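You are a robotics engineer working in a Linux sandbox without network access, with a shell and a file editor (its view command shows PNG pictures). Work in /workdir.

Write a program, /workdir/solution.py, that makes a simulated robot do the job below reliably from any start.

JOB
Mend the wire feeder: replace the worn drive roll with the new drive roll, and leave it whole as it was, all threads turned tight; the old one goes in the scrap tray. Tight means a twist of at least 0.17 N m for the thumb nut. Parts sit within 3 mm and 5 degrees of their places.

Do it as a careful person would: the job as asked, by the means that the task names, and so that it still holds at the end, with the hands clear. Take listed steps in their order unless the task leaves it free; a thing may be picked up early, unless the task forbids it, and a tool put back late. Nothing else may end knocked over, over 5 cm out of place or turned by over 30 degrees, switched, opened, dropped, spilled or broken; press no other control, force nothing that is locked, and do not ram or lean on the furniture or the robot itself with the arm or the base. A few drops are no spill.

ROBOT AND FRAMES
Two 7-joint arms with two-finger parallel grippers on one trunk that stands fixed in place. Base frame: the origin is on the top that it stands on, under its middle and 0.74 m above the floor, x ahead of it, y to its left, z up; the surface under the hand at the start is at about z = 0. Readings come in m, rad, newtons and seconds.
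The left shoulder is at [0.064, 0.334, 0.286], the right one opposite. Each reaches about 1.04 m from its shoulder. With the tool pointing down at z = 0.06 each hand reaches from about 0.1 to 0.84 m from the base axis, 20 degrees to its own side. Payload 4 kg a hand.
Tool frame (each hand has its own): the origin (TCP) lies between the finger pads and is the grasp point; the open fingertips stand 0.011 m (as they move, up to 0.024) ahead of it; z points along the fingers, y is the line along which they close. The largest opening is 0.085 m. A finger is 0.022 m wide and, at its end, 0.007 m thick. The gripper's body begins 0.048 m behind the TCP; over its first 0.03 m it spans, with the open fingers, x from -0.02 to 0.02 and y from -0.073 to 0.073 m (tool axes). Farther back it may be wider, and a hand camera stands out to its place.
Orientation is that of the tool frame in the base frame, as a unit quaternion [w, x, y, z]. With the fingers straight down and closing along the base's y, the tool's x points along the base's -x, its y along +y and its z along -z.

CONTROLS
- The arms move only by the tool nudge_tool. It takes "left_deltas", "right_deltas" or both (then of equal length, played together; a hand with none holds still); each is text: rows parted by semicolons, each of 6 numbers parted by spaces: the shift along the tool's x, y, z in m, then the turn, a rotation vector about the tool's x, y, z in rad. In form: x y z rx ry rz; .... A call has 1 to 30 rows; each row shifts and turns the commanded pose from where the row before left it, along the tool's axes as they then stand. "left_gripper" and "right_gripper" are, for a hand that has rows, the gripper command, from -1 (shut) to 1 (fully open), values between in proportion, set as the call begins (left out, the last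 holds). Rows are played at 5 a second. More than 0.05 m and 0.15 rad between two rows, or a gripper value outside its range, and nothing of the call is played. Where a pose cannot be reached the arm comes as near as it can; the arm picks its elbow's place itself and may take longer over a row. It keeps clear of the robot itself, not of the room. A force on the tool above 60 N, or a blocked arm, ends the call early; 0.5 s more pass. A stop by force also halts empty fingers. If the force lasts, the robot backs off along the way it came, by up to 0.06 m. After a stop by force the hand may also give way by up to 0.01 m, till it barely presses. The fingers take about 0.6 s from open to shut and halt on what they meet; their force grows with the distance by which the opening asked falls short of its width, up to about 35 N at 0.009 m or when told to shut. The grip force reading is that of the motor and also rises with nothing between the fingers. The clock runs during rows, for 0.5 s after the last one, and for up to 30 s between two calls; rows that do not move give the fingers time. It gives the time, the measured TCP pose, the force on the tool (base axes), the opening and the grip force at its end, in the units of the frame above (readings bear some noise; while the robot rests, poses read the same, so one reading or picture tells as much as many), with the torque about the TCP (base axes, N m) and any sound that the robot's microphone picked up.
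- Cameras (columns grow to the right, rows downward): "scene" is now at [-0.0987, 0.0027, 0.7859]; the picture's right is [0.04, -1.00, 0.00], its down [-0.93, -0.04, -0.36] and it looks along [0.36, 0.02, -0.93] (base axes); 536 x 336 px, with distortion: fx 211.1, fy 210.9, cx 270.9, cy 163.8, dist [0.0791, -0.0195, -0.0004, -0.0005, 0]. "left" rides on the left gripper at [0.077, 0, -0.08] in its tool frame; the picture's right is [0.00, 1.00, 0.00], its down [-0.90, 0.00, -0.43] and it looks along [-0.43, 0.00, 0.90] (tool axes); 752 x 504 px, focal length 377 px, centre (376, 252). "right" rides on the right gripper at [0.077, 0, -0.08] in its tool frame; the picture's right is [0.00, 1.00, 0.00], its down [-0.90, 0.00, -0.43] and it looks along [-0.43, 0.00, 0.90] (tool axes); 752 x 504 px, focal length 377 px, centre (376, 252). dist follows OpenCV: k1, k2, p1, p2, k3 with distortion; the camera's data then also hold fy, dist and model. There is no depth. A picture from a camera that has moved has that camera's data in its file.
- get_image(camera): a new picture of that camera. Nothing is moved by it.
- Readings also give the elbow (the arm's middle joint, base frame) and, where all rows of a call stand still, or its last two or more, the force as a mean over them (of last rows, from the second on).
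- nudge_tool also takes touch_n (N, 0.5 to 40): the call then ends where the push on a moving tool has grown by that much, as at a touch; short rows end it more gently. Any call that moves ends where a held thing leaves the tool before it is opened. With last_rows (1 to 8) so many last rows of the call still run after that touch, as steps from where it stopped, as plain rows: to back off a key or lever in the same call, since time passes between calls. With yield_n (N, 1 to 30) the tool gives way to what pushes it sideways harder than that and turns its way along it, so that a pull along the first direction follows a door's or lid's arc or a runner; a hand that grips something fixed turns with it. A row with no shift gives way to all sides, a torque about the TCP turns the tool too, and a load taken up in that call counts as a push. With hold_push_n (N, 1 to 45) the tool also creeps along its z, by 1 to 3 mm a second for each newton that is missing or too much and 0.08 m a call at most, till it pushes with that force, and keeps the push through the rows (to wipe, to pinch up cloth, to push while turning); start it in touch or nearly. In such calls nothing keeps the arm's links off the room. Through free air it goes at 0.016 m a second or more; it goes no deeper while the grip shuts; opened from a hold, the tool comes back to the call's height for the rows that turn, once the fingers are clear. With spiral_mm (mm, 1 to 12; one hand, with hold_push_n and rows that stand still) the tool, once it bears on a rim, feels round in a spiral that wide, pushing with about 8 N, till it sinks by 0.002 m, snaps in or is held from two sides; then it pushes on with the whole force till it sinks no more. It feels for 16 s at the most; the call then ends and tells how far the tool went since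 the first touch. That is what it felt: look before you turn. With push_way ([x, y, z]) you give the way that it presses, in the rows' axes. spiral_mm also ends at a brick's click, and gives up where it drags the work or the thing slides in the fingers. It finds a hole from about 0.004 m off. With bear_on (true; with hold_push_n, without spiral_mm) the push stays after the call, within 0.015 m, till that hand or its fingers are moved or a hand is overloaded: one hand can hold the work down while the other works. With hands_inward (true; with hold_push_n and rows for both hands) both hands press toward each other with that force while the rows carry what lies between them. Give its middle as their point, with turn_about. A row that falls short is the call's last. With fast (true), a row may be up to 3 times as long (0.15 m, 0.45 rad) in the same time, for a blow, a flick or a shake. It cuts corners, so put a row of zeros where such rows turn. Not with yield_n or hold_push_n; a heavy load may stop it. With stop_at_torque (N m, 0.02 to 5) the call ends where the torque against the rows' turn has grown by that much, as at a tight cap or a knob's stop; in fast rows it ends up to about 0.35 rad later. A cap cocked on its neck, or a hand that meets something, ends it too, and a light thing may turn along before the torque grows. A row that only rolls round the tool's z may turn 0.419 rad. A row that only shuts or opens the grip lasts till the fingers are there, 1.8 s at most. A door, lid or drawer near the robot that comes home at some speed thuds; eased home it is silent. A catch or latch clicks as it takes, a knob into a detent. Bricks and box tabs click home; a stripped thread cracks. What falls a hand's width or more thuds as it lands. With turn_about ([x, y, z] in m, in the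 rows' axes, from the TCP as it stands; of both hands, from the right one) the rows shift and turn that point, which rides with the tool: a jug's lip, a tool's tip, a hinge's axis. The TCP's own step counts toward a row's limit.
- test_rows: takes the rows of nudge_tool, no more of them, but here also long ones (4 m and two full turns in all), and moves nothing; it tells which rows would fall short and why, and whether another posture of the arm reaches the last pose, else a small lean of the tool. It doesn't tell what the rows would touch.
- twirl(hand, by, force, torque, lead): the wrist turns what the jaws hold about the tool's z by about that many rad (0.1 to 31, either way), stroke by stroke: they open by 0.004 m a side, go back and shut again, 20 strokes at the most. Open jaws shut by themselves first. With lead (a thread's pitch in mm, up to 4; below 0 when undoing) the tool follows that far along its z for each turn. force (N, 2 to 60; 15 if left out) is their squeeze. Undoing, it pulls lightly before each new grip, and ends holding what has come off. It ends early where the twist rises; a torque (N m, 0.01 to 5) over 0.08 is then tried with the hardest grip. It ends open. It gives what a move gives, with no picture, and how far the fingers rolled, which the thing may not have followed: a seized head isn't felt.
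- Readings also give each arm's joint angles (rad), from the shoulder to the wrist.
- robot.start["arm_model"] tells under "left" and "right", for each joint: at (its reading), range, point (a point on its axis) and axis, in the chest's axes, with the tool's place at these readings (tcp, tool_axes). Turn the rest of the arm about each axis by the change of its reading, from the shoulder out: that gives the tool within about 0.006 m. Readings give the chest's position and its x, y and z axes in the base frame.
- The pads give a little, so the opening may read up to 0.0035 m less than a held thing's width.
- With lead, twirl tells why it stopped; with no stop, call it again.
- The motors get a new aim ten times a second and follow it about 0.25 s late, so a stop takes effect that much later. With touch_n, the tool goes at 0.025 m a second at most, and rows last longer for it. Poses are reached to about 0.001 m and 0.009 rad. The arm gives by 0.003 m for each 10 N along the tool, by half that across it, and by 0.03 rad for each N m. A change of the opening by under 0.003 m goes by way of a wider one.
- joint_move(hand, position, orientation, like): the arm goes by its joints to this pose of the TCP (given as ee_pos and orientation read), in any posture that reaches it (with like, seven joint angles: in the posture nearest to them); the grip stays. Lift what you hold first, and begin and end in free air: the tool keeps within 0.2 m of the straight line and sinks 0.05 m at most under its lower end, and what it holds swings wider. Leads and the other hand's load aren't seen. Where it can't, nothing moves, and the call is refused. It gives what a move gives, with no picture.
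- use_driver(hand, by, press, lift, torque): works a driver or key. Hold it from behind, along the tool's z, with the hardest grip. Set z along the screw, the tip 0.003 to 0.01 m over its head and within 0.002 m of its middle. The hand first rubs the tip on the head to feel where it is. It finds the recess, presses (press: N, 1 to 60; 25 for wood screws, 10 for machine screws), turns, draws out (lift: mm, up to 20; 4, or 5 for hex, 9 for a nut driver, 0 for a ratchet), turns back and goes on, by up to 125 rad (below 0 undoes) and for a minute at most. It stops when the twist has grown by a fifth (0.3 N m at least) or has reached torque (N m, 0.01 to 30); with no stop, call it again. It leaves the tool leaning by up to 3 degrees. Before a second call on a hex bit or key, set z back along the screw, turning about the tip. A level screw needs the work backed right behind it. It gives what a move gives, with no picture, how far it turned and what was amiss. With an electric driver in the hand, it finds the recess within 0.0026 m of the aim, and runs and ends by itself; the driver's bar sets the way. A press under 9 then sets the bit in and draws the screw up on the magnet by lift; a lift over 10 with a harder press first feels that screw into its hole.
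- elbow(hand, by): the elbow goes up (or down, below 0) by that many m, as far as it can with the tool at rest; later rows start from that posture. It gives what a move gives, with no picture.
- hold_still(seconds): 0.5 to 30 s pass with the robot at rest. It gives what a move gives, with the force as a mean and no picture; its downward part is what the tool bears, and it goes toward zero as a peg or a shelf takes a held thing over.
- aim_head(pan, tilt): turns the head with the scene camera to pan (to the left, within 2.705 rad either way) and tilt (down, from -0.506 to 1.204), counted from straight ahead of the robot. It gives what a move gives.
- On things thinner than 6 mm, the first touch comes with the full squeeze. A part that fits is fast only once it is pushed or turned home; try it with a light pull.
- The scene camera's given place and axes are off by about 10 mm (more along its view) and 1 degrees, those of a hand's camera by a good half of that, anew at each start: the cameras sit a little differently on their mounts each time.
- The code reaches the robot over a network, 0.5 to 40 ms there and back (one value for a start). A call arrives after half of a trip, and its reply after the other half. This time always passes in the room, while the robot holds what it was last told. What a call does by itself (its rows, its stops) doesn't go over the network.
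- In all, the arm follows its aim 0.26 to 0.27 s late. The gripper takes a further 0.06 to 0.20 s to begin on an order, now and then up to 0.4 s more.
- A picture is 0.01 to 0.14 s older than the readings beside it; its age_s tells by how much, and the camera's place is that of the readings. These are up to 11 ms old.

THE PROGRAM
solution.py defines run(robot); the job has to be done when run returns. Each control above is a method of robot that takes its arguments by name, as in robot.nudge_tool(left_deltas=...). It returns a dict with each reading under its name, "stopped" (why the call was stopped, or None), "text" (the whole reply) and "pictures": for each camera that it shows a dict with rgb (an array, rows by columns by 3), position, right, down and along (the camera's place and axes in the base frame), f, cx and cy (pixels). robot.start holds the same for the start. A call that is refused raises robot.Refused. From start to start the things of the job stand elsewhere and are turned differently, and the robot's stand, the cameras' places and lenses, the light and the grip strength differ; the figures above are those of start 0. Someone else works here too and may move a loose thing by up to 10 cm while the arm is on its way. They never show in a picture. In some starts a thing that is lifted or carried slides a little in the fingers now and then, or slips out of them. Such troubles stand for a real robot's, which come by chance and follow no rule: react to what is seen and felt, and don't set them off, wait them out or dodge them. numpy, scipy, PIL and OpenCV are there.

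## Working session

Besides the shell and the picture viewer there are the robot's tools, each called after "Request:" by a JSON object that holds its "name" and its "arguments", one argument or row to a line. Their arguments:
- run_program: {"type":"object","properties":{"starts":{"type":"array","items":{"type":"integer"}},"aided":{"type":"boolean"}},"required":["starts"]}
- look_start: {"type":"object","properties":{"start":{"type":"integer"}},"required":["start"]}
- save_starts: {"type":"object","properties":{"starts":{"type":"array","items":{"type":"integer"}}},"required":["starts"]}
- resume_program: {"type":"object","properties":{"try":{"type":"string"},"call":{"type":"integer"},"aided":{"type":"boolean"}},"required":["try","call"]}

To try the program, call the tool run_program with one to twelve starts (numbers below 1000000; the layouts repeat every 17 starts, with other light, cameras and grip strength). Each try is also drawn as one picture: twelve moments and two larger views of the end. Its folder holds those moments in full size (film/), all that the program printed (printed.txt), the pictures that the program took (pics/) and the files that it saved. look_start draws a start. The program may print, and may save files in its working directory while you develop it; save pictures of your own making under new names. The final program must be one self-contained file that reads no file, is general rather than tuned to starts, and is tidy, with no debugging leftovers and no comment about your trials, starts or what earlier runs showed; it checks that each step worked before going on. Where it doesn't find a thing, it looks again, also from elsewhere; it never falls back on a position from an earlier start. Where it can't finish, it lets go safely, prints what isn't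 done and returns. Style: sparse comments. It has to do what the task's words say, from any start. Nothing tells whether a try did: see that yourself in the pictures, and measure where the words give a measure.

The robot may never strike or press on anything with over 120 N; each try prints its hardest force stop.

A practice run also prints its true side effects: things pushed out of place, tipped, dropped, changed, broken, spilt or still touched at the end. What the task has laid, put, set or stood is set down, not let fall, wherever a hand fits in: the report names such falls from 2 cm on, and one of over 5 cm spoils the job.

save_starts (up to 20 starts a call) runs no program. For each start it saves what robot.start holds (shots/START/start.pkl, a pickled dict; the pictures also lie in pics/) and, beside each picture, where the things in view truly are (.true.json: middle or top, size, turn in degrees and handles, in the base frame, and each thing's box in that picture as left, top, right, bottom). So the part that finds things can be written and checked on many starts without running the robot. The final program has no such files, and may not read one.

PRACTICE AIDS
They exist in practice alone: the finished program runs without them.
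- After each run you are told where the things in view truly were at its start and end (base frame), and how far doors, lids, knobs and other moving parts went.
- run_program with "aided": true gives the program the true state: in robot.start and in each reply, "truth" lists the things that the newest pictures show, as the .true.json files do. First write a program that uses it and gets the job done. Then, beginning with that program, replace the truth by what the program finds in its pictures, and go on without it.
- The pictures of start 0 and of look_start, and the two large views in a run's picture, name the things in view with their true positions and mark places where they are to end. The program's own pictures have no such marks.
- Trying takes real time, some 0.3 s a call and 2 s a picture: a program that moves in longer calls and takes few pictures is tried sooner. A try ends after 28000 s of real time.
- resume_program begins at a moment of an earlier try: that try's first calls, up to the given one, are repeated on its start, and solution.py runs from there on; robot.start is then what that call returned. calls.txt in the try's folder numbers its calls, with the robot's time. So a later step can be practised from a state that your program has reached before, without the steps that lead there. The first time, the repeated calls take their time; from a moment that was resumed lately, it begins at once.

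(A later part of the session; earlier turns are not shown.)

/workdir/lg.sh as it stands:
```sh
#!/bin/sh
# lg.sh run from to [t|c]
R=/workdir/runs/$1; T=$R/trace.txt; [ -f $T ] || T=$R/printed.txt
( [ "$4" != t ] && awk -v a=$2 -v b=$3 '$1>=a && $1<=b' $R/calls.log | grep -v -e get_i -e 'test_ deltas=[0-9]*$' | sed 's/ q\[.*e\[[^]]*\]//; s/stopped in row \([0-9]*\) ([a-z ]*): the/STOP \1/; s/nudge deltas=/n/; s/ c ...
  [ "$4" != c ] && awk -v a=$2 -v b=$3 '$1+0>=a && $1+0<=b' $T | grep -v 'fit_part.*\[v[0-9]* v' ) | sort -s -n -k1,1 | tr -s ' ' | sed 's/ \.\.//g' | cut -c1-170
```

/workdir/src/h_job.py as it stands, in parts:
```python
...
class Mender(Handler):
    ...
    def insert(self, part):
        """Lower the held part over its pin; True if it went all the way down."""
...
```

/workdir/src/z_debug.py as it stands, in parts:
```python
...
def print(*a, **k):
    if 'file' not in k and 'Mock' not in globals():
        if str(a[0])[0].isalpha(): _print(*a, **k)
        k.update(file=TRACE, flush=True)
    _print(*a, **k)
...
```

Request:
{"name": "run_program", "arguments": {
  "starts": [55,57,37,1,4,5,10,16,32,2,8,11],
  "aided": true
}}

```text
start 55: the program ran to its end; ended at 904 s after 436 calls; force stops 0; side effects: none; picture: runs/024_start55/film.png
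truly, at the start (base frame, m): new drive roll middle [0.383, 0.326, 0.006], turned 54.0 degrees; spacer collar middle [0.332, 0.163, 0.06], turned -135.0 degrees; bearing bridge middle [0.332, 0.163, 0.072], turned -135.0 degrees; thumb nut middle [0.371, 0.202, 0.085], turned -135.0 degrees; thumb nut middle [0.293, 0.124, 0.085], turned -135.0 degrees; worn drive roll middle [0.332, 0.163, 0.048], turned -135.0 degrees; scrap top [0.149, -0.021, 0.004], turned -132.0 degrees; leaflet middle [0.569, -0.02, 0.133], turned -144.0 degrees; scrap tray middle [0.149, -0.021, 0.015], turned -132.0 degrees
truly, at the end (base frame, m): new drive roll middle [0.332, 0.163, 0.048], turned 168.0 degrees; spacer collar middle [0.332, 0.163, 0.06], turned -115.0 degrees; bearing bridge middle [0.332, 0.163, 0.071], turned -135.0 degrees; thumb nut middle [0.371, 0.202, 0.085], turned -171.0 degrees; thumb nut middle [0.293, 0.124, 0.085], turned 177.0 degrees; worn drive roll middle [0.15, -0.026, 0.01], turned -52.0 degrees; scrap top [0.148, -0.021, 0.004], turned -132.0 degrees; leaflet middle [0.569, -0.02, 0.133], turned -144.0 degrees; scrap tray middle [0.148, -0.021, 0.015], turned -132.0 degrees
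Trying again: dropped on purpose.
Trying again: dropped on purpose.
Trying again: dropped on purpose.
Trying again: dropped on purpose.
The feeder is mended.
real 1085 cpu 81 sim 904

start 57: the program ran to its end; ended at 933 s after 432 calls; force stops 0; side effects: none; picture: runs/024_start57/film.png
truly, at the start (base frame, m): new drive roll middle [0.508, 0.289, 0.006], turned 50.0 degrees; spacer collar middle [0.332, 0.163, 0.06], turned -135.0 degrees; bearing bridge middle [0.332, 0.163, 0.072], turned -135.0 degrees; thumb nut middle [0.371, 0.202, 0.085], turned -135.0 degrees; thumb nut middle [0.293, 0.124, 0.085], turned -135.0 degrees; worn drive roll middle [0.332, 0.163, 0.048], turned -135.0 degrees; scrap top [0.149, -0.021, 0.004], turned -132.0 degrees; leaflet middle [0.548, 0.081, 0.133], turned -136.0 degrees; scrap tray middle [0.149, -0.021, 0.015], turned -132.0 degrees
truly, at the end (base frame, m): new drive roll middle [0.332, 0.163, 0.048], turned -25.0 degrees; spacer collar middle [0.333, 0.163, 0.06], turned -131.0 degrees; bearing bridge middle [0.332, 0.163, 0.071], turned -135.0 degrees; thumb nut middle [0.371, 0.202, 0.085], turned -171.0 degrees; thumb nut middle [0.293, 0.124, 0.085], turned -100.0 degrees; worn drive roll middle [0.152, -0.024, 0.01], turned -141.0 degrees; scrap top [0.149, -0.021, 0.004], turned -132.0 degrees; leaflet middle [0.548, 0.081, 0.133], turned -136.0 degrees; scrap tray middle [0.149, -0.021, 0.015], turned -132.0 degrees
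Trying again: dropped on purpose.
Trying again: dropped on purpose.
The feeder is mended.
real 1102 cpu 74 sim 933

start 37: the program ran to its end; ended at 909 s after 428 calls; force stops 0; side effects: none; picture: runs/024_start37/film.png
truly, at the start (base frame, m): new drive roll middle [0.456, 0.108, 0.006], turned -148.0 degrees; spacer collar middle [0.332, 0.163, 0.06], turned -135.0 degrees; bearing bridge middle [0.332, 0.163, 0.072], turned -135.0 degrees; thumb nut middle [0.371, 0.202, 0.085], turned -135.0 degrees; thumb nut middle [0.293, 0.124, 0.085], turned -135.0 degrees; worn drive roll middle [0.332, 0.163, 0.048], turned -135.0 degrees; scrap top [0.149, -0.021, 0.004], turned -132.0 degrees; leaflet middle [0.542, -0.043, 0.133], turned -139.0 degrees; scrap tray middle [0.149, -0.021, 0.015], turned -132.0 degrees
truly, at the end (base frame, m): new drive roll middle [0.332, 0.163, 0.048], turned 168.0 degrees; spacer collar middle [0.332, 0.163, 0.06], turned -74.0 degrees; bearing bridge middle [0.332, 0.163, 0.071], turned 45.0 degrees; thumb nut middle [0.371, 0.202, 0.085], turned 169.0 degrees; thumb nut middle [0.293, 0.124, 0.085], turned -171.0 degrees; worn drive roll middle [0.149, -0.023, 0.01], turned -140.0 degrees; scrap top [0.148, -0.021, 0.004], turned -132.0 degrees; leaflet middle [0.542, -0.043, 0.133], turned -139.0 degrees; scrap tray middle [0.148, -0.021, 0.015], turned -132.0 degrees
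Trying again: dropped on purpose.
Trying again: dropped on purpose.
Trying again: dropped on purpose.
Trying again: dropped on purpose.
The feeder is mended.
real 1146 cpu 84 sim 908

start 1: the program ran to its end; ended at 1161 s after 558 calls; force stops 0; side effects: none; picture: runs/024_start1/film.png
truly, at the start (base frame, m): new drive roll middle [0.045, 0.154, 0.006], turned 94.0 degrees; spacer collar middle [0.262, -0.092, 0.06], turned -45.0 degrees; bearing bridge middle [0.262, -0.092, 0.072], turned -45.0 degrees; thumb nut middle [0.223, -0.053, 0.085], turned -45.0 degrees; thumb nut middle [0.3, -0.131, 0.085], turned -45.0 degrees; worn drive roll middle [0.262, -0.092, 0.048], turned -45.0 degrees; scrap top [0.445, -0.276, 0.004], turned -42.0 degrees; leaflet middle [0.5, 0.109, 0.133], turned -50.0 degrees; scrap tray middle [0.445, -0.276, 0.015], turned -42.0 degrees
truly, at the end (base frame, m): new drive roll middle [0.262, -0.092, 0.048], turned -54.0 degrees; spacer collar middle [0.262, -0.092, 0.06], turned -52.0 degrees; bearing bridge middle [0.261, -0.091, 0.071], turned -45.0 degrees; thumb nut middle [0.223, -0.053, 0.085], turned 135.0 degrees; thumb nut middle [0.3, -0.131, 0.085], turned -85.0 degrees; worn drive roll middle [0.44, -0.262, 0.01], turned -108.0 degrees; scrap top [0.455, -0.283, 0.004], turned -40.0 degrees; leaflet middle [0.5, 0.109, 0.133], turned -50.0 degrees; scrap tray middle [0.455, -0.283, 0.015], turned -40.0 degrees
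Trying again: dropped on purpose.
Trying again: dropped on purpose.
Trying again: dropped on purpose.
Trying again: dropped on purpose.
Trying again: a part slipped out of the fingers.
The feeder is mended.
real 1418 cpu 167 sim 1161

start 4: the program ran to its end; ended at 1106 s after 515 calls; force stops 0; side effects: none; picture: runs/024_start4/film.png
truly, at the start (base frame, m): new drive roll middle [0.383, 0.326, 0.006], turned 54.0 degrees; spacer collar middle [0.332, 0.163, 0.06], turned -135.0 degrees; bearing bridge middle [0.332, 0.163, 0.072], turned -135.0 degrees; thumb nut middle [0.371, 0.202, 0.085], turned -135.0 degrees; thumb nut middle [0.293, 0.124, 0.085], turned -135.0 degrees; worn drive roll middle [0.332, 0.163, 0.048], turned -135.0 degrees; scrap top [0.149, -0.021, 0.004], turned -132.0 degrees; leaflet middle [0.569, -0.02, 0.133], turned -144.0 degrees; scrap tray middle [0.149, -0.021, 0.015], turned -132.0 degrees
truly, at the end (base frame, m): new drive roll middle [0.332, 0.163, 0.048], turned 21.0 degrees; spacer collar middle [0.332, 0.163, 0.06], turned -100.0 degrees; bearing bridge middle [0.333, 0.163, 0.071], turned -135.0 degrees; thumb nut middle [0.371, 0.202, 0.085], turned 59.0 degrees; thumb nut middle [0.293, 0.124, 0.085], turned -172.0 degrees; worn drive roll middle [0.151, -0.022, 0.01], turned -141.0 degrees; scrap top [0.149, -0.021, 0.004], turned -132.0 degrees; leaflet middle [0.569, -0.02, 0.133], turned -144.0 degrees; scrap tray middle [0.149, -0.021, 0.015], turned -132.0 degrees
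Trying again: dropped on purpose.
Trying again: dropped on purpose.
Trying again: dropped on purpose.
Trying again: the worn roll is jammed.
The feeder is mended.
real 1352 cpu 166 sim 1106

start 5: the program ran to its end; ended at 1069 s after 508 calls; force stops 0; side effects: none; picture: runs/024_start5/film.png
truly, at the start (base frame, m): new drive roll middle [0.139, -0.144, 0.006], turned 176.0 degrees; bearing bridge middle [0.262, -0.092, 0.072], turned -45.0 degrees; thumb nut middle [0.223, -0.053, 0.085], turned -45.0 degrees; thumb nut middle [0.3, -0.131, 0.085], turned -45.0 degrees; worn drive roll middle [0.262, -0.092, 0.048], turned -45.0 degrees; scrap top [0.445, -0.276, 0.004], turned -42.0 degrees; leaflet middle [0.446, 0.121, 0.133], turned -49.0 degrees; scrap tray middle [0.445, -0.276, 0.015], turned -42.0 degrees
truly, at the end (base frame, m): new drive roll middle [0.262, -0.092, 0.048], turned 88.0 degrees; spacer collar middle [0.262, -0.092, 0.06], turned -60.0 degrees; bearing bridge middle [0.262, -0.093, 0.071], turned -45.0 degrees; thumb nut middle [0.223, -0.053, 0.085], turned -139.0 degrees; thumb nut middle [0.3, -0.131, 0.085], turned -137.0 degrees; worn drive roll middle [0.429, -0.258, 0.01], turned -107.0 degrees; scrap top [0.445, -0.276, 0.004], turned -42.0 degrees; leaflet middle [0.446, 0.121, 0.133], turned -49.0 degrees; scrap tray middle [0.445, -0.276, 0.015], turned -42.0 degrees
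Trying again: dropped on purpose.
Trying again: the bridge slipped out of the fingers.
Trying again: dropped on purpose.
Trying again: dropped on purpose.
The feeder is mended.
real 1400 cpu 169 sim 1069

start 10: the program ran to its end; ended at 1209 s after 570 calls; force stops 0; side effects: none; picture: runs/024_start10/film.png
truly, at the start (base frame, m): new drive roll middle [0.146, -0.005, 0.006], turned -38.0 degrees; bearing bridge middle [0.262, -0.163, 0.072], turned -45.0 degrees; thumb nut middle [0.223, -0.124, 0.085], turned -45.0 degrees; thumb nut middle [0.3, -0.202, 0.085], turned -45.0 degrees; worn drive roll middle [0.262, -0.163, 0.048], turned -45.0 degrees; scrap top [0.445, -0.347, 0.004], turned -42.0 degrees; leaflet middle [0.441, -0.077, 0.133], turned -45.0 degrees; scrap tray middle [0.445, -0.347, 0.015], turned -42.0 degrees
truly, at the end (base frame, m): new drive roll middle [0.262, -0.163, 0.048], turned 157.0 degrees; bearing bridge middle [0.262, -0.164, 0.071], turned -45.0 degrees; thumb nut middle [0.223, -0.124, 0.085], turned -48.0 degrees; thumb nut middle [0.3, -0.202, 0.085], turned 73.0 degrees; worn drive roll middle [0.435, -0.329, 0.01], turned 88.0 degrees; scrap top [0.454, -0.35, 0.004], turned -46.0 degrees; leaflet middle [0.442, -0.075, 0.133], turned -44.0 degrees; scrap tray middle [0.454, -0.35, 0.015], turned -46.0 degrees
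Trying again: dropped on purpose.
Trying again: dropped on purpose.
Trying again: dropped on purpose.
Trying again: dropped on purpose.
The feeder is mended.
real 1402 cpu 168 sim 1209

start 16: the program ran to its end; ended at 867 s after 451 calls; force stops 0; side effects: none; picture: runs/024_start16/film.png
truly, at the start (base frame, m): new drive roll middle [0.065, -0.134, 0.006], turned 123.0 degrees; bearing bridge middle [0.262, -0.163, 0.072], turned -45.0 degrees; thumb nut middle [0.223, -0.124, 0.085], turned -45.0 degrees; thumb nut middle [0.3, -0.202, 0.085], turned -45.0 degrees; worn drive roll middle [0.262, -0.163, 0.048], turned -45.0 degrees; scrap top [0.445, -0.347, 0.004], turned -42.0 degrees; leaflet middle [0.414, 0.01, 0.133], turned -51.0 degrees; scrap tray middle [0.445, -0.347, 0.015], turned -42.0 degrees
truly, at the end (base frame, m): new drive roll middle [0.065, -0.134, 0.006], turned 123.0 degrees; spacer collar middle [0.262, -0.163, 0.06], turned -45.0 degrees; bearing bridge middle [0.262, -0.163, 0.072], turned -45.0 degrees; thumb nut middle [0.301, -0.015, 0.01], turned -96.0 degrees; worn drive roll middle [0.262, -0.163, 0.048], turned -45.0 degrees; scrap top [0.445, -0.347, 0.004], turned -42.0 degrees; leaflet middle [0.415, 0.011, 0.133], turned -51.0 degrees; scrap tray middle [0.445, -0.347, 0.015], turned -42.0 degrees
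Trying again: dropped on purpose.
Trying again: dropped on purpose.
Trying again: the second thumb nut was not found.
Trying again: the second thumb nut was not found.
Stopped: the second thumb nut was not found. Not done: take off the second thumb nut; take off the bridge; take off the collar; lay the worn roll in the scrap tray; fit the new roll; fit the collar; fit the bridge; fit the second thumb nut; fit the first thumb nut.
real 1076 cpu 121 sim 866

start 32: the program ran to its end; ended at 942 s after 524 calls; force stops 0; side effects: wf nut0 on the floor; picture: runs/024_start32/film.png
truly, at the start (base frame, m): new drive roll middle [0.147, 0.12, 0.006], turned -39.0 degrees; bearing bridge middle [0.262, -0.092, 0.072], turned -45.0 degrees; thumb nut middle [0.223, -0.053, 0.085], turned -45.0 degrees; thumb nut middle [0.3, -0.131, 0.085], turned -45.0 degrees; worn drive roll middle [0.262, -0.092, 0.048], turned -45.0 degrees; scrap top [0.445, -0.276, 0.004], turned -42.0 degrees; leaflet middle [0.472, 0.062, 0.133], turned -36.0 degrees; scrap tray middle [0.445, -0.276, 0.015], turned -42.0 degrees
truly, at the end (base frame, m): new drive roll middle [0.147, 0.12, 0.006], turned -39.0 degrees; spacer collar middle [0.262, -0.092, 0.06], turned -45.0 degrees; bearing bridge middle [0.262, -0.092, 0.072], turned -45.0 degrees; thumb nut middle [0.2, -0.21, 0.009], turned -125.0 degrees; worn drive roll middle [0.262, -0.092, 0.048], turned -45.0 degrees; scrap top [0.445, -0.276, 0.004], turned -42.0 degrees; leaflet middle [0.472, 0.062, 0.133], turned -36.0 degrees; scrap tray middle [0.445, -0.276, 0.015], turned -42.0 degrees
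Trying again: dropped on purpose.
Trying again: dropped on purpose.
Trying again: the second thumb nut was not found.
Trying again: the second thumb nut was not found.
Stopped: the second thumb nut was not found. Not done: take off the second thumb nut; take off the bridge; take off the collar; lay the worn roll in the scrap tray; fit the new roll; fit the collar; fit the bridge; fit the second thumb nut; fit the first thumb nut.
real 1171 cpu 108 sim 942

start 2: the program ran to its end; ended at 925 s after 440 calls; force stops 0; side effects: none; picture: runs/024_start2/film.png
truly, at the start (base frame, m): new drive roll middle [0.206, 0.063, 0.006], turned -124.0 degrees; bearing bridge middle [0.226, -0.127, 0.072], turned -45.0 degrees; thumb nut middle [0.187, -0.088, 0.085], turned -45.0 degrees; thumb nut middle [0.265, -0.166, 0.085], turned -45.0 degrees; worn drive roll middle [0.226, -0.127, 0.048], turned -45.0 degrees; scrap top [0.41, -0.311, 0.004], turned -42.0 degrees; leaflet middle [0.462, 0.054, 0.133], turned -54.0 degrees; scrap tray middle [0.41, -0.311, 0.015], turned -42.0 degrees
truly, at the end (base frame, m): new drive roll middle [0.227, -0.127, 0.048], turned 175.0 degrees; spacer collar middle [0.226, -0.128, 0.06], turned -71.0 degrees; bearing bridge middle [0.226, -0.127, 0.071], turned -45.0 degrees; thumb nut middle [0.187, -0.088, 0.085], turned 13.0 degrees; thumb nut middle [0.265, -0.166, 0.085], turned 132.0 degrees; worn drive roll middle [0.393, -0.295, 0.01], turned 17.0 degrees; scrap top [0.41, -0.311, 0.004], turned -42.0 degrees; leaflet middle [0.462, 0.054, 0.133], turned -54.0 degrees; scrap tray middle [0.41, -0.311, 0.015], turned -42.0 degrees
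Trying again: dropped on purpose.
Trying again: dropped on purpose.
Trying again: dropped on purpose.
Trying again: dropped on purpose.
The feeder is mended.
real 1130 cpu 92 sim 925

start 8: the program ran to its end; ended at 1384 s after 695 calls; force stops 0; side effects: none; picture: runs/024_start8/film.png
truly, at the start (base frame, m): new drive roll middle [0.019, 0.125, 0.006], turned 175.0 degrees; bearing bridge middle [0.262, -0.092, 0.072], turned -45.0 degrees; thumb nut middle [0.223, -0.053, 0.085], turned -45.0 degrees; thumb nut middle [0.301, -0.131, 0.085], turned -45.0 degrees; worn drive roll middle [0.262, -0.092, 0.048], turned -45.0 degrees; scrap top [0.445, -0.276, 0.004], turned -42.0 degrees; leaflet middle [0.5, 0.087, 0.133], turned -45.0 degrees; scrap tray middle [0.445, -0.276, 0.015], turned -42.0 degrees
truly, at the end (base frame, m): new drive roll middle [0.262, -0.092, 0.048], turned -90.0 degrees; spacer collar middle [0.262, -0.092, 0.06], turned -60.0 degrees; bearing bridge middle [0.262, -0.093, 0.071], turned -45.0 degrees; thumb nut middle [0.223, -0.053, 0.085], turned 174.0 degrees; thumb nut middle [0.301, -0.131, 0.085], turned 125.0 degrees; worn drive roll middle [0.451, -0.265, 0.01], turned -112.0 degrees; scrap top [0.444, -0.275, 0.004], turned -42.0 degrees; leaflet middle [0.5, 0.087, 0.133], turned -45.0 degrees; scrap tray middle [0.444, -0.275, 0.015], turned -42.0 degrees
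Trying again: dropped on purpose.
Trying again: dropped on purpose.
Trying again: a part slipped out of the fingers.
Trying again: dropped on purpose.
Trying again: a part slipped out of the fingers.
Trying again: the hand cannot get at the collar.
Trying again: the collar is jammed.
Trying again: the worn roll slipped out of the fingers.
Trying again: dropped on purpose.
Trying again: a part slipped out of the fingers.
The feeder is mended.
real 1594 cpu 206 sim 1384

start 11: the program ran to its end; ended at 1145 s after 531 calls; force stops 0; side effects: none; picture: runs/024_start11/film.png
truly, at the start (base frame, m): new drive roll middle [0.17, -0.033, 0.006], turned -83.0 degrees; spacer collar middle [0.332, -0.163, 0.06], turned -45.0 degrees; bearing bridge middle [0.332, -0.163, 0.072], turned -45.0 degrees; thumb nut middle [0.293, -0.124, 0.085], turned -45.0 degrees; thumb nut middle [0.371, -0.202, 0.085], turned -45.0 degrees; worn drive roll middle [0.332, -0.163, 0.048], turned -45.0 degrees; scrap top [0.516, -0.347, 0.004], turned -42.0 degrees; leaflet middle [0.534, 0.047, 0.133], turned -50.0 degrees; scrap tray middle [0.516, -0.347, 0.015], turned -42.0 degrees
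truly, at the end (base frame, m): new drive roll middle [0.332, -0.162, 0.048], turned -168.0 degrees; spacer collar middle [0.332, -0.163, 0.06], turned -37.0 degrees; bearing bridge middle [0.332, -0.162, 0.071], turned -45.0 degrees; thumb nut middle [0.293, -0.124, 0.085], turned 56.0 degrees; thumb nut middle [0.371, -0.202, 0.085], turned 71.0 degrees; worn drive roll middle [0.517, -0.347, 0.01], turned -82.0 degrees; scrap top [0.516, -0.347, 0.004], turned -42.0 degrees; leaflet middle [0.535, 0.047, 0.133], turned -51.0 degrees; scrap tray middle [0.516, -0.347, 0.015], turned -42.0 degrees
Trying again: dropped on purpose.
Trying again: dropped on purpose.
Trying again: dropped on purpose.
Trying again: dropped on purpose.
Trying again: the first thumb nut slipped out of the fingers.
The feeder is mended.
real 1401 cpu 178 sim 1145
```

```bash
cd /workdir && cat > rep.py <<'E'
import sys,re,glob
def sh(t): return re.sub(r'(\d)\.\d+(?=[ >])',r'\1',t).replace(' thumb nut','nut')
for R in sorted(sum((glob.glob('runs/'+a+('' if '_' in a else '*')) for a in sys.argv[1:]),[])):
    L=open(R+'/trace.txt').read().splitlines();C=open(R+'/calls.log').read().splitlines();o=[]
    for l in L:
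        t=' '.join(l.split());w=t.split()
        if l.startswith('=='): o.append('\n  ['+' '.join(w[1:4])+']')
        elif 'calibrate' in l: o.append('cal '+w[-1][:-1])
        elif 'DROP' in l or 'FOUND' in l: o.append(w[0]+' '+w[2]+' '+sh(t[t.index('<'):]))
        elif '!!' in l and 'purpose' not in l: o.append(w[0]+' '+t[t.index('!!'):][:50])
        elif re.search(r'Stopped|mended|Error|could not|^real',l): o.append(t[:70]+';')
        elif len(w)>2 and w[2] in('drag_out','dig_out','unwind') and '->' not in l: o.append(w[0]+' '+w[2].upper())
        elif '-> False' in l and w[2]!='take': o.append(w[0]+' '+w[2]+'F'+sh(t[t.index('-> False')+8:]))
        elif 'hover_over' in l and 't180' not in l: o.append(w[0]+' hold'+sh(t[t.index('->')+2:].split('>')[0]+'>'))
        elif ' tighten ' in l:
            n=int(w[0]);o.append('M'+re.search(r' M(\S+)',C[n-1]).group(1))
    s=' '.join(o);s=re.sub(r'\n  \[[^]]*\] (?=\n)','',s)
    print(R[5:],s[:2200])
    X=[l for l in C if 'spiral' in l or 'out of reach' in l and 'elbow' not in l or ('stopped' in l and not re.search('changed by as|torque grew|left the tool',l))]
    for l in X[:4]: print('    ',re.sub(r' q\[.*e\[[^]]*\]','',l)[:170])
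    print('    odd',len(X),'refused',sum('test_' in l and len(l)>40 for l in C),'elbows',sum('elbow' in l for l in C))
E
python3 rep.py 024
```

```text
024_start1 cal 0.851 cal 0.684 26 FOUND <-327 19 6 y45 t0> 
  [26 set_aside first] 85 DROP <37 -93 108 y44 t0> 96 FOUND <-119 -200 5 y-134 t180> 
  [96 set_aside second] 154 DROP <-23 -119 109 y30 t0> 165 FOUND <-65 -104 12 y50 t47> 
  [165 set_aside bridge] 176 DROP <69 -128 65 y0 t0> 184 FOUND <70 -129 5 y179 t0> 
  [199 scrap worn] 213 DROP <78 -6 124 y31 t0> 224 FOUND <177 -20 6 y45 t0> 
  [240 fit new] 243 hold [<0 0 21 y70 t165> 251 check_holdF <0 0 19 y70 t165> 
  [314 fit second] 316 hold [<0 0 15 y-24 t145> 325 check_holdF <-0 -0 15 y-23 t145> M0.19 
  [404 fit first] 406 hold [<-5 0 22 y12 t35> 414 check_holdF <-4 1 22 y11 t34> 430 FOUND <-18 -136 12 y119 t92> 432 hold [<0 0 15 y-90 t90> 439 check_holdF <-0 -0 14 y-77 t94> 453 FOUND <-80 -162 11 y53 t45> 455 hold [<0 0 15 y-39 t135> 462 check_holdF <-0 -0 16 y-39 t133> 480 !! Slipped('a part slipped out of the fingers') 489 FOUND <78 -83 11 y45 t0> M0.36 The feeder is mended.; real 1418 cpu 167 sim 1161;
     310 637.0 nudge deltas=3 hold_push_n=8 spiral_mm=4 p[260.9 -90.7 91. ] F[-0.87, 1.12, 5.16] M0.0 w26.1 stopped in row 3 (left hand): it sank and bears again, or is held f
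    odd 1 refused 0 elbows 9
024_start10 cal 0.864 cal 0.659 26 FOUND <-193 29 6 y45 t0> 
  [26 set_aside first] 88 DROP <-21 -65 110 y68 t0> 99 FOUND <-22 -103 5 y-135 t180> 
  [180 scrap worn] 193 DROP <83 -2 123 y68 t2> 204 FOUND <169 33 20 y71 t90> 206 hold [<0 0 17 y-90 t90> 213 check_holdF <0 -0 19 y-89 t90> 225 FOUND <-87 -98 6 y45 t0> 239 DROP <150 -54 60 y86 t5> 250 FOUND <203 -69 6 y45 t0> 250 hold None> 250 DRAG_OUT 263 FOUND <170 -128 6 y45 t0> 265 hold [<0 0 21 y-90 t165> 272 check_holdF <0 0 23 y-90 t165> 274 DROP <51 -123 47 y27 t4> 285 FOUND <57 -132 6 y45 t0> 
  [356 fit second] M0.33 
  [421 fit first] 423 hold [<-5 0 22 y158 t25> 424 stayedF 433 FOUND <-60 -193 5 y-135 t180> 436 hold [<5 0 22 y-127 t25> 443 check_holdF <4 -0 23 y-125 t31> 459 FOUND <-185 -180 12 y-21 t90> 461 hold [<0 0 15 y-90 t90> 468 check_holdF <-1 0 16 y-80 t86> 483 FOUND <-142 -125 12 y34 t47> 487 hold [<0 0 15 y-144 t145> 494 check_holdF <0 0 15 y-145 t148> M0.33 The feeder is mended.; real 1402 cpu 168 sim 1209;
    odd 0 refused 0 elbows 7
024_start11 cal 0.863 cal 0.687 27 FOUND <-206 -22 6 y44 t0> 
  [215 fit bridge] 227 DROP <-194 100 112 y42 t0> 235 FOUND <-222 130 5 y42 t0> 
  [255 fit second] 265 DROP <-181 93 43 y44 t0> 276 FOUND <-181 93 11 y44 t0> 279 stayedF 288 FOUND <-93 100 11 y44 t0> 299 DROP <-78 67 117 y75 t0> 313 FOUND <-193 176 5 y-135 t180> 315 hold [<-5 0 22 y-158 t25> 322 check_holdF <-4 -0 22 y-158 t24> 336 FOUND <-244 91 12 y118 t90> 339 hold [<0 0 19 y-32 t125> 346 check_holdF <2 -0 14 y-31 t126> 348 DROP <-262 98 45 y148 t80> 359 FOUND <-251 110 11 y44 t0> M0.26 
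  [429 fit first] 437 !! Slipped('the first thumb nut slipped out of the 446 FOUND <322 -239 12 y45 t47> 455 check_holdF <0 0 19 y90 t178> M0.32 The feeder is mended.; real 1401 cpu 178 sim 1145;
     251 552.0 nudge deltas=3 hold_push_n=8 spiral_mm=4 p[ 333.4 -163.5 91. ] F[-0.01, -0.87, 4.16] M0.02 w26.2 stopped in row 3 (right hand): it sank and bears again, or is h
    odd 1 refused 0 elbows 3
024_start16 cal 0.876 cal 0.675 27 FOUND <-159 -118 6 y44 t0> 
  [27 set_aside first] 81 DROP <-38 25 133 y76 t0> 92 FOUND <-78 131 12 y52 t47> 
  [92 set_aside second] 144 DROP <-88 20 115 y73 t0> 180 examineF 201 examineF 204 examineF 223 examineF 229 examineF 251 !! Stuck('the second thumb nut was not found') 269 examineF 315 examineF 321 examineF 351 !! Stuck('the second thumb nut was not found') 364 examineF 369 examineF 412 examineF 448 !! Stuck('the second thumb nut was not found') Stopped: the second thumb nut was not found. Not done: take off the se; real 1076 cpu 121 sim 866;
    odd 0 refused 0 elbows 14
024_start2 cal 0.8 cal 0.602 27 FOUND <-148 120 6 y44 t0> 
  [27 set_aside first] 84 DROP <-65 128 34 y44 t0> 95 FOUND <-64 128 11 y44 t0> 
  [153 set_aside bridge] 163 DROP <-131 -175 27 y-22 t0> 171 FOUND <-131 -176 5 y160 t0> 
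  [171 set_aside collar] 181 DROP <4 128 29 y54 t0> 189 FOUND <6 129 6 y44 t0> 
  [264 fit second] 275 DROP <153 93 114 y44 t1> 286 FOUND <154 93 11 y44 t0> 298 check_holdF <-0 1 14 y-109 t163> 298 insertF M0.36 
  [371 fit first] M0.31 The feeder is mended.; real 1130 cpu 92 sim 925;
     260 546.5 nudge deltas=3 hold_push_n=8 spiral_mm=4 p[ 226.4 -126.1 91.3] F[-0.48, 0.93, 5.59] M-0.04 w26.1 stopped in row 3 (left hand): it sank and bears again, or is he
    odd 1 refused 0 elbows 5
024_start32 cal 0.817 cal 0.605 31 FOUND <-231 68 6 y44 t0> 
  [83 set_aside second] 139 DROP <-55 1 113 y98 t0> 150 FOUND <-55 0 93 y44 t0> 164 DROP <-49 -12 111 y90 t0> 184 examineF 217 examineF 223 examineF 223 examineF 238 examineF 250 examineF 260 examineF 285 !! Stuck('the second thumb nut was not found') 324 examineF 349 examineF 361 examineF 377 examineF 403 !! Stuck('the second thumb nut was not found') 467 examineF 479 examineF 495 examineF 521 !! Stuck('the second thumb nut was not found') Stopped: the second thumb nut was not found. Not done: take off the se; real 1171 cpu 108 sim 942;
    odd 0 refused 2 elbows 20
024_start37 6 UNWIND cal 0.838 cal 0.628 32 FOUND <-48 126 6 y135 t0> 
  [82 set_aside second] 130 DROP <-378 29 71 y-157 t0> 141 FOUND <-377 29 11 y135 t0> 
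  [187 fit new] 197 DROP <-47 126 32 y135 t0> 205 FOUND <-47 127 6 y135 t0> 
  [222 fit collar] 233 DROP <-271 78 122 y135 t0> 241 FOUND <-269 83 6 y135 t0> 252 DROP <-269 83 93 y135 t2> 260 FOUND <-269 83 6 y135 t0> 
  [294 fit second] M0.39 
  [360 fit first] M0.36 The feeder is mended.; real 1146 cpu 84 sim 908;
    odd 0 refused 0 elbows 2
024_start4 cal 0.87 cal 0.648 28 FOUND <-151 -79 6 y134 t0> 
  [28 set_aside first] 82 DROP <33 18 110 y-150 t1> 93 FOUND <-20 146 12 y126 t47> 
  [93 set_aside second] 141 check_holdF <2 1 18 y-0 t169> 143 DROP <-82 35 108 y-142 t8> 157 FOUND <-451 169 12 y136 t90> 
  [171 set_aside collar] 181 DROP <-47 44 103 y140 t2> 189 FOUND <-200 62 6 y134 t0> 
  [189 scrap worn] 204 !! Slipped('the worn roll is jammed') 222 examineF 235 examineF 241 FOUND <-0 0 48 y134 t0> 
  [318 fit second] 320 hold [<0 0 15 y90 t90> 327 check_holdF <0 0 13 y89 t90> 342 FOUND <-371 63 12 y129 t47> 352 check_holdF <0 -0 20 y-109 t178> M0.4 
  [426 fit first] 436 check_holdF <0 -0 22 y20 t179> M0.31 The feeder is mended.; real 1352 cpu 166 sim 1106;
     276 630.8 nudge deltas=3 hold_push_n=8 spiral_mm=4 p[331.2 163.6 67. ] F[-0.12, 2.16, 5.15] M0.0 w39.6 stopped in row 3 (left hand): it sank and bears again, or is held f
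    odd 1 refused 0 elbows 7
024_start5 cal 0.846 cal 0.652 26 FOUND <-49 -123 6 y45 t0> 
  [26 set_aside first] 29 stayedF 38 FOUND <55 -0 87 y45 t0> 
  [101 set_aside second] 104 stayedF 116 FOUND <-54 -0 87 y45 t0> 166 DROP <116 -133 33 y22 t0> 177 FOUND <117 -132 11 y45 t0> 
  [177 set_aside bridge] 184 !! Slipped('the bridge slipped out of the fingers' 193 FOUND <-0 0 71 y-180 t0> 
  [207 set_aside collar] 210 stayedF 222 FOUND <0 -0 60 y45 t0> 
  [254 fit new] 265 DROP <-44 -112 102 y37 t0> 273 FOUND <-45 -113 6 y45 t0> 
  [324 fit second] 335 DROP <116 -131 117 y45 t0> 346 FOUND <116 -131 11 y45 t0> M0.31 
  [412 fit first] 415 stayedF 424 FOUND <41 -124 11 y45 t0> M0.22 505 FOUND <55 0 87 y45 t0> The feeder is mended.; real 1400 cpu 169 sim 1069;
    odd 0 refused 0 elbows 2
024_start55 cal 0.836 cal 0.639 28 FOUND <-151 -80 6 y135 t0> 
  [133 set_aside bridge] 143 DROP <-76 42 124 y5 t0> 151 FOUND <-140 63 5 y-158 t0> 
  [151 set_aside collar] 162 DROP <-337 46 125 y167 t0> 170 FOUND <-330 51 6 y135 t0> 
  [170 scrap worn] 184 DROP <126 28 125 y137 t0> 206 examineF 209 FOUND <125 28 6 y135 t0> 
  [225 fit new] 236 DROP <1 1 120 y99 t0> 244 FOUND <93 100 6 y135 t0> 
  [303 fit second] M0.32 
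  [368 fit first] M0.43 The feeder is mended.; real 1085 cpu 81 sim 904;
     261 540.5 nudge deltas=3 hold_push_n=8 spiral_mm=4 p[332.3 162.4 67.2] F[-1.63, 0.8, 1.64] M-0.02 w40.2 stopped in row 3 (left hand): it sank and bears again, or is held 
     299 602.3 nudge deltas=3 hold_push_n=8 spiral_mm=4 p[331.2 163. 92.7] F[-2.1, 0.71, 6.03] M0.0 w26.0 stopped in row 3 (left hand): it sank and bears again, or is held fro
    odd 2 refused 0 elbows 2
024_start57 6 UNWIND cal 0.842 cal 0.647 30 FOUND <-213 36 6 y134 t0> 
  [30 set_aside first] 85 DROP <70 11 111 y-153 t5> 96 FOUND <267 198 13 y98 t91> 
  [198 fit new] 208 DROP <-211 35 32 y134 t0> 216 FOUND <-212 36 6 y134 t0> 
  [275 fit second] M0.38 
  [342 fit first] 345 hold [<0 0 19 y64 t125> 352 check_holdF <-1 0 22 y67 t120> M0.4 The feeder is mended.; real 1102 cpu 74 sim 933;
     233 513.6 nudge deltas=3 hold_push_n=8 spiral_mm=4 p[332. 162.8 65.3] F[-1.3, 0.39, 1.81] M-0.01 w39.2 stopped in row 3 (left hand): it sank and bears again, or is held f
     271 573.1 nudge deltas=3 hold_push_n=8 spiral_mm=4 p[330.7 162.1 91.9] F[-0.11, 0.1, 5.0] M0.0 w26.1 stopped in row 3 (left hand): it sank and bears again, or is held fro
     377 801.4 nudge deltas=3 hold_push_n=8 spiral_mm=4 p[293.1 124.4 108.7] F[-0.43, 1.46, 7.3] M-0.01 w24.6 stopped in row 3 (left hand): it sank and bears again, or is held
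    odd 3 refused 0 elbows 2
024_start8 cal 0.848 cal 0.619 28 FOUND <-324 -18 6 y45 t0> 
  [152 set_aside bridge] 162 DROP <-5 38 158 y16 t3> 173 FOUND <-4 17 67 y178 t89> 176 hold [<25 -0 20 y180 t90> 183 check_holdF <25 -1 20 y-179 t89> 185 DROP <-150 100 76 y140 t116> 193 FOUND <-189 85 5 y144 t0> 
  [193 set_aside collar] 200 !! Slipped('a part slipped out of the fingers') 209 FOUND <0 3 77 y42 t28> 220 DROP <28 24 100 y44 t21> 231 FOUND <28 21 45 y86 t87> 233 hold [<-5 0 22 y-90 t90> 240 !! Slipped('a part slipped out of the fingers') 249 FOUND <26 22 45 y86 t86> 249 hold None> 249 DRAG_OUT 264 examineF 270 FOUND <24 23 45 y85 t86> 270 hold None> 270 DRAG_OUT 270 !! HemmedIn('the hand cannot get at the collar') 270 !! HemmedIn('the hand cannot get at the collar') 270 DIG_OUT 
  [284 set_aside collar] 286 hold [<-5 0 22 y-90 t90> 297 !! Slipped('the collar is jammed') 306 FOUND <19 22 45 y95 t87> 306 hold None> 306 DRAG_OUT 321 examineF 327 FOUND <23 8 44 y96 t87> 327 hold None> 327 DRAG_OUT 343 FOUND <35 -6 44 y98 t87> 345 hold [<0 0 22 y-90 t90> 352 check_holdF <0 -0 23 y-104 t87> 363 FOUND <145 101 6 y45 t0> 
  [363 scrap worn] 374 !! Slipped('the worn roll slipped out of the finge 392 examineF 395 FOUND <104 -122 6 y45 t0> 406 DROP <211 -28 58 y56 t0> 426 examineF 435 FOUND <206 -25 22 y58 t51> 437 hold [<0 0 21 y-82 t135> 444 check_holdF <1 -1 20 y-82 t135> 
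  [470 fit new] 472 hold [<0 0 21 y119 t165> 479 check_holdF <-1 1 20 y119 t166> 
  [522 fit bridge] 534 check_holdF <0 -1 25 y-179 t179> 534 insertF 537 !! Slipped('a part slipped out of the fingers') 543 FOUND <-133 -233 5 y155 t0> 
  [560 fit second] M0.33 
  [626 fit first] M0.36 The feeder is mended.; real 1594 cpu 206 sim 1384;
    odd 0 refused 0 elbows 6
```

```bash
cd /workdir && ./lg.sh 024_start16 144 251 t | grep -v "look_at" | sed 's/second thumb nut//' | cut -c1-130 | head -70; for a in "1 " "11 " "5 "; do python3 - $a <<'E'
import sys,re
C=open('/workdir/runs/024_start%s/calls.log'%sys.argv[1]).read().splitlines()
for l in open('/workdir/runs/024_start%s/trace.txt'%sys.argv[1]):
    if ' tighten ' in l:
        n=int(l.split()[0]);m=[]
        while 'deltas=1 p' in C[n-1]: m.insert(0,re.search(r' M(\S+)',C[n-1]).group(1));n-=1
        print(sys.argv[1],m)
E
done
```

```text
144 353 DROP  at <-88.5 20.6 115.8 y73.4 t0.7>
146 356 park !! Slipped('dropped on purpose')
146 356 find 
149 359 clues  v149 -> [] 
152 364 clues  v152 -> [] 
156 369 clues  v156 -> [] 
159 375 clues  v159 -> [] 
162 379 clues  v162 -> [] 
165 384 clues  v165 -> [] 
168 390 clues  v168 -> [] 
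171 393 clues  v171 -> [] 
176 397 clues  v176 -> [] 
176 397 explore 0.45 -> [ ] 
180 408 clues  v180 -> [(274 447 11)] 
180 408 examine  (274 447 11)
180 408 examine  (274 447 11) -> False 
184 418 clues  v184 -> [] 
190 425 clues  v190 -> [] 
193 427 clues  v193 -> [] 
196 430 clues  v196 -> [] 
201 435 clues  v201 -> [(-207 -328 10)] 
201 435 examine  (-207 -328 10)
201 435 examine  (-207 -328 10) -> False 
204 437 clues  v204 -> [(-206 -327 10)] 
204 437 examine  (-206 -327 10)
204 437 examine  (-206 -327 10) -> False 
207 440 clues  v207 -> [] 
210 447 clues  v210 -> [] 
214 454 clues  v214 -> [] 
217 459 clues  v217 -> [] 
217 459 explore 0.45 -> None 
217 459 explore 0.45 -> None 
220 468 clues  v220 -> [] 
220 468 explore 0.45 -> [ ] 
223 474 clues  v223 -> [(29 -481 11)] 
223 474 examine  (29 -481 11)
223 474 examine  (29 -481 11) -> False 
226 478 clues  v226 -> [] 
226 478 explore 0.45 -> [ ] 
229 483 clues  v229 -> [(274 446 11)] 
229 483 examine  (274 446 11)
229 483 examine  (274 446 11) -> False 
233 491 clues  v233 -> [] 
236 494 clues  v236 -> [] 
239 497 clues  v239 -> [] 
242 502 clues  v242 -> [] 
245 505 clues  v245 -> [] 
248 508 clues  v248 -> [] 
251 511 clues  v251 -> [] 
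251 511 find  !! Stuck('the second thumb nut was not found')
251 511 find 
1 ['0.17', '0.2', '0.27', '0.28', '0.29', '0.19', '0.04', '0.14', '0.19']
1 ['0.24', '0.36']
11 ['0.11', '0.22', '0.18', '0.44', '0.28', '0.27', '0.15', '0.1', '0.26']
11 ['0.15', '0.27', '0.32']
5 ['0.16', '0.27', '0.22', '0.31']
5 ['0.18', '0.23', '0.25', '0.25', '0.21', '0.28', '0.14', '0.09', '0.22']
```

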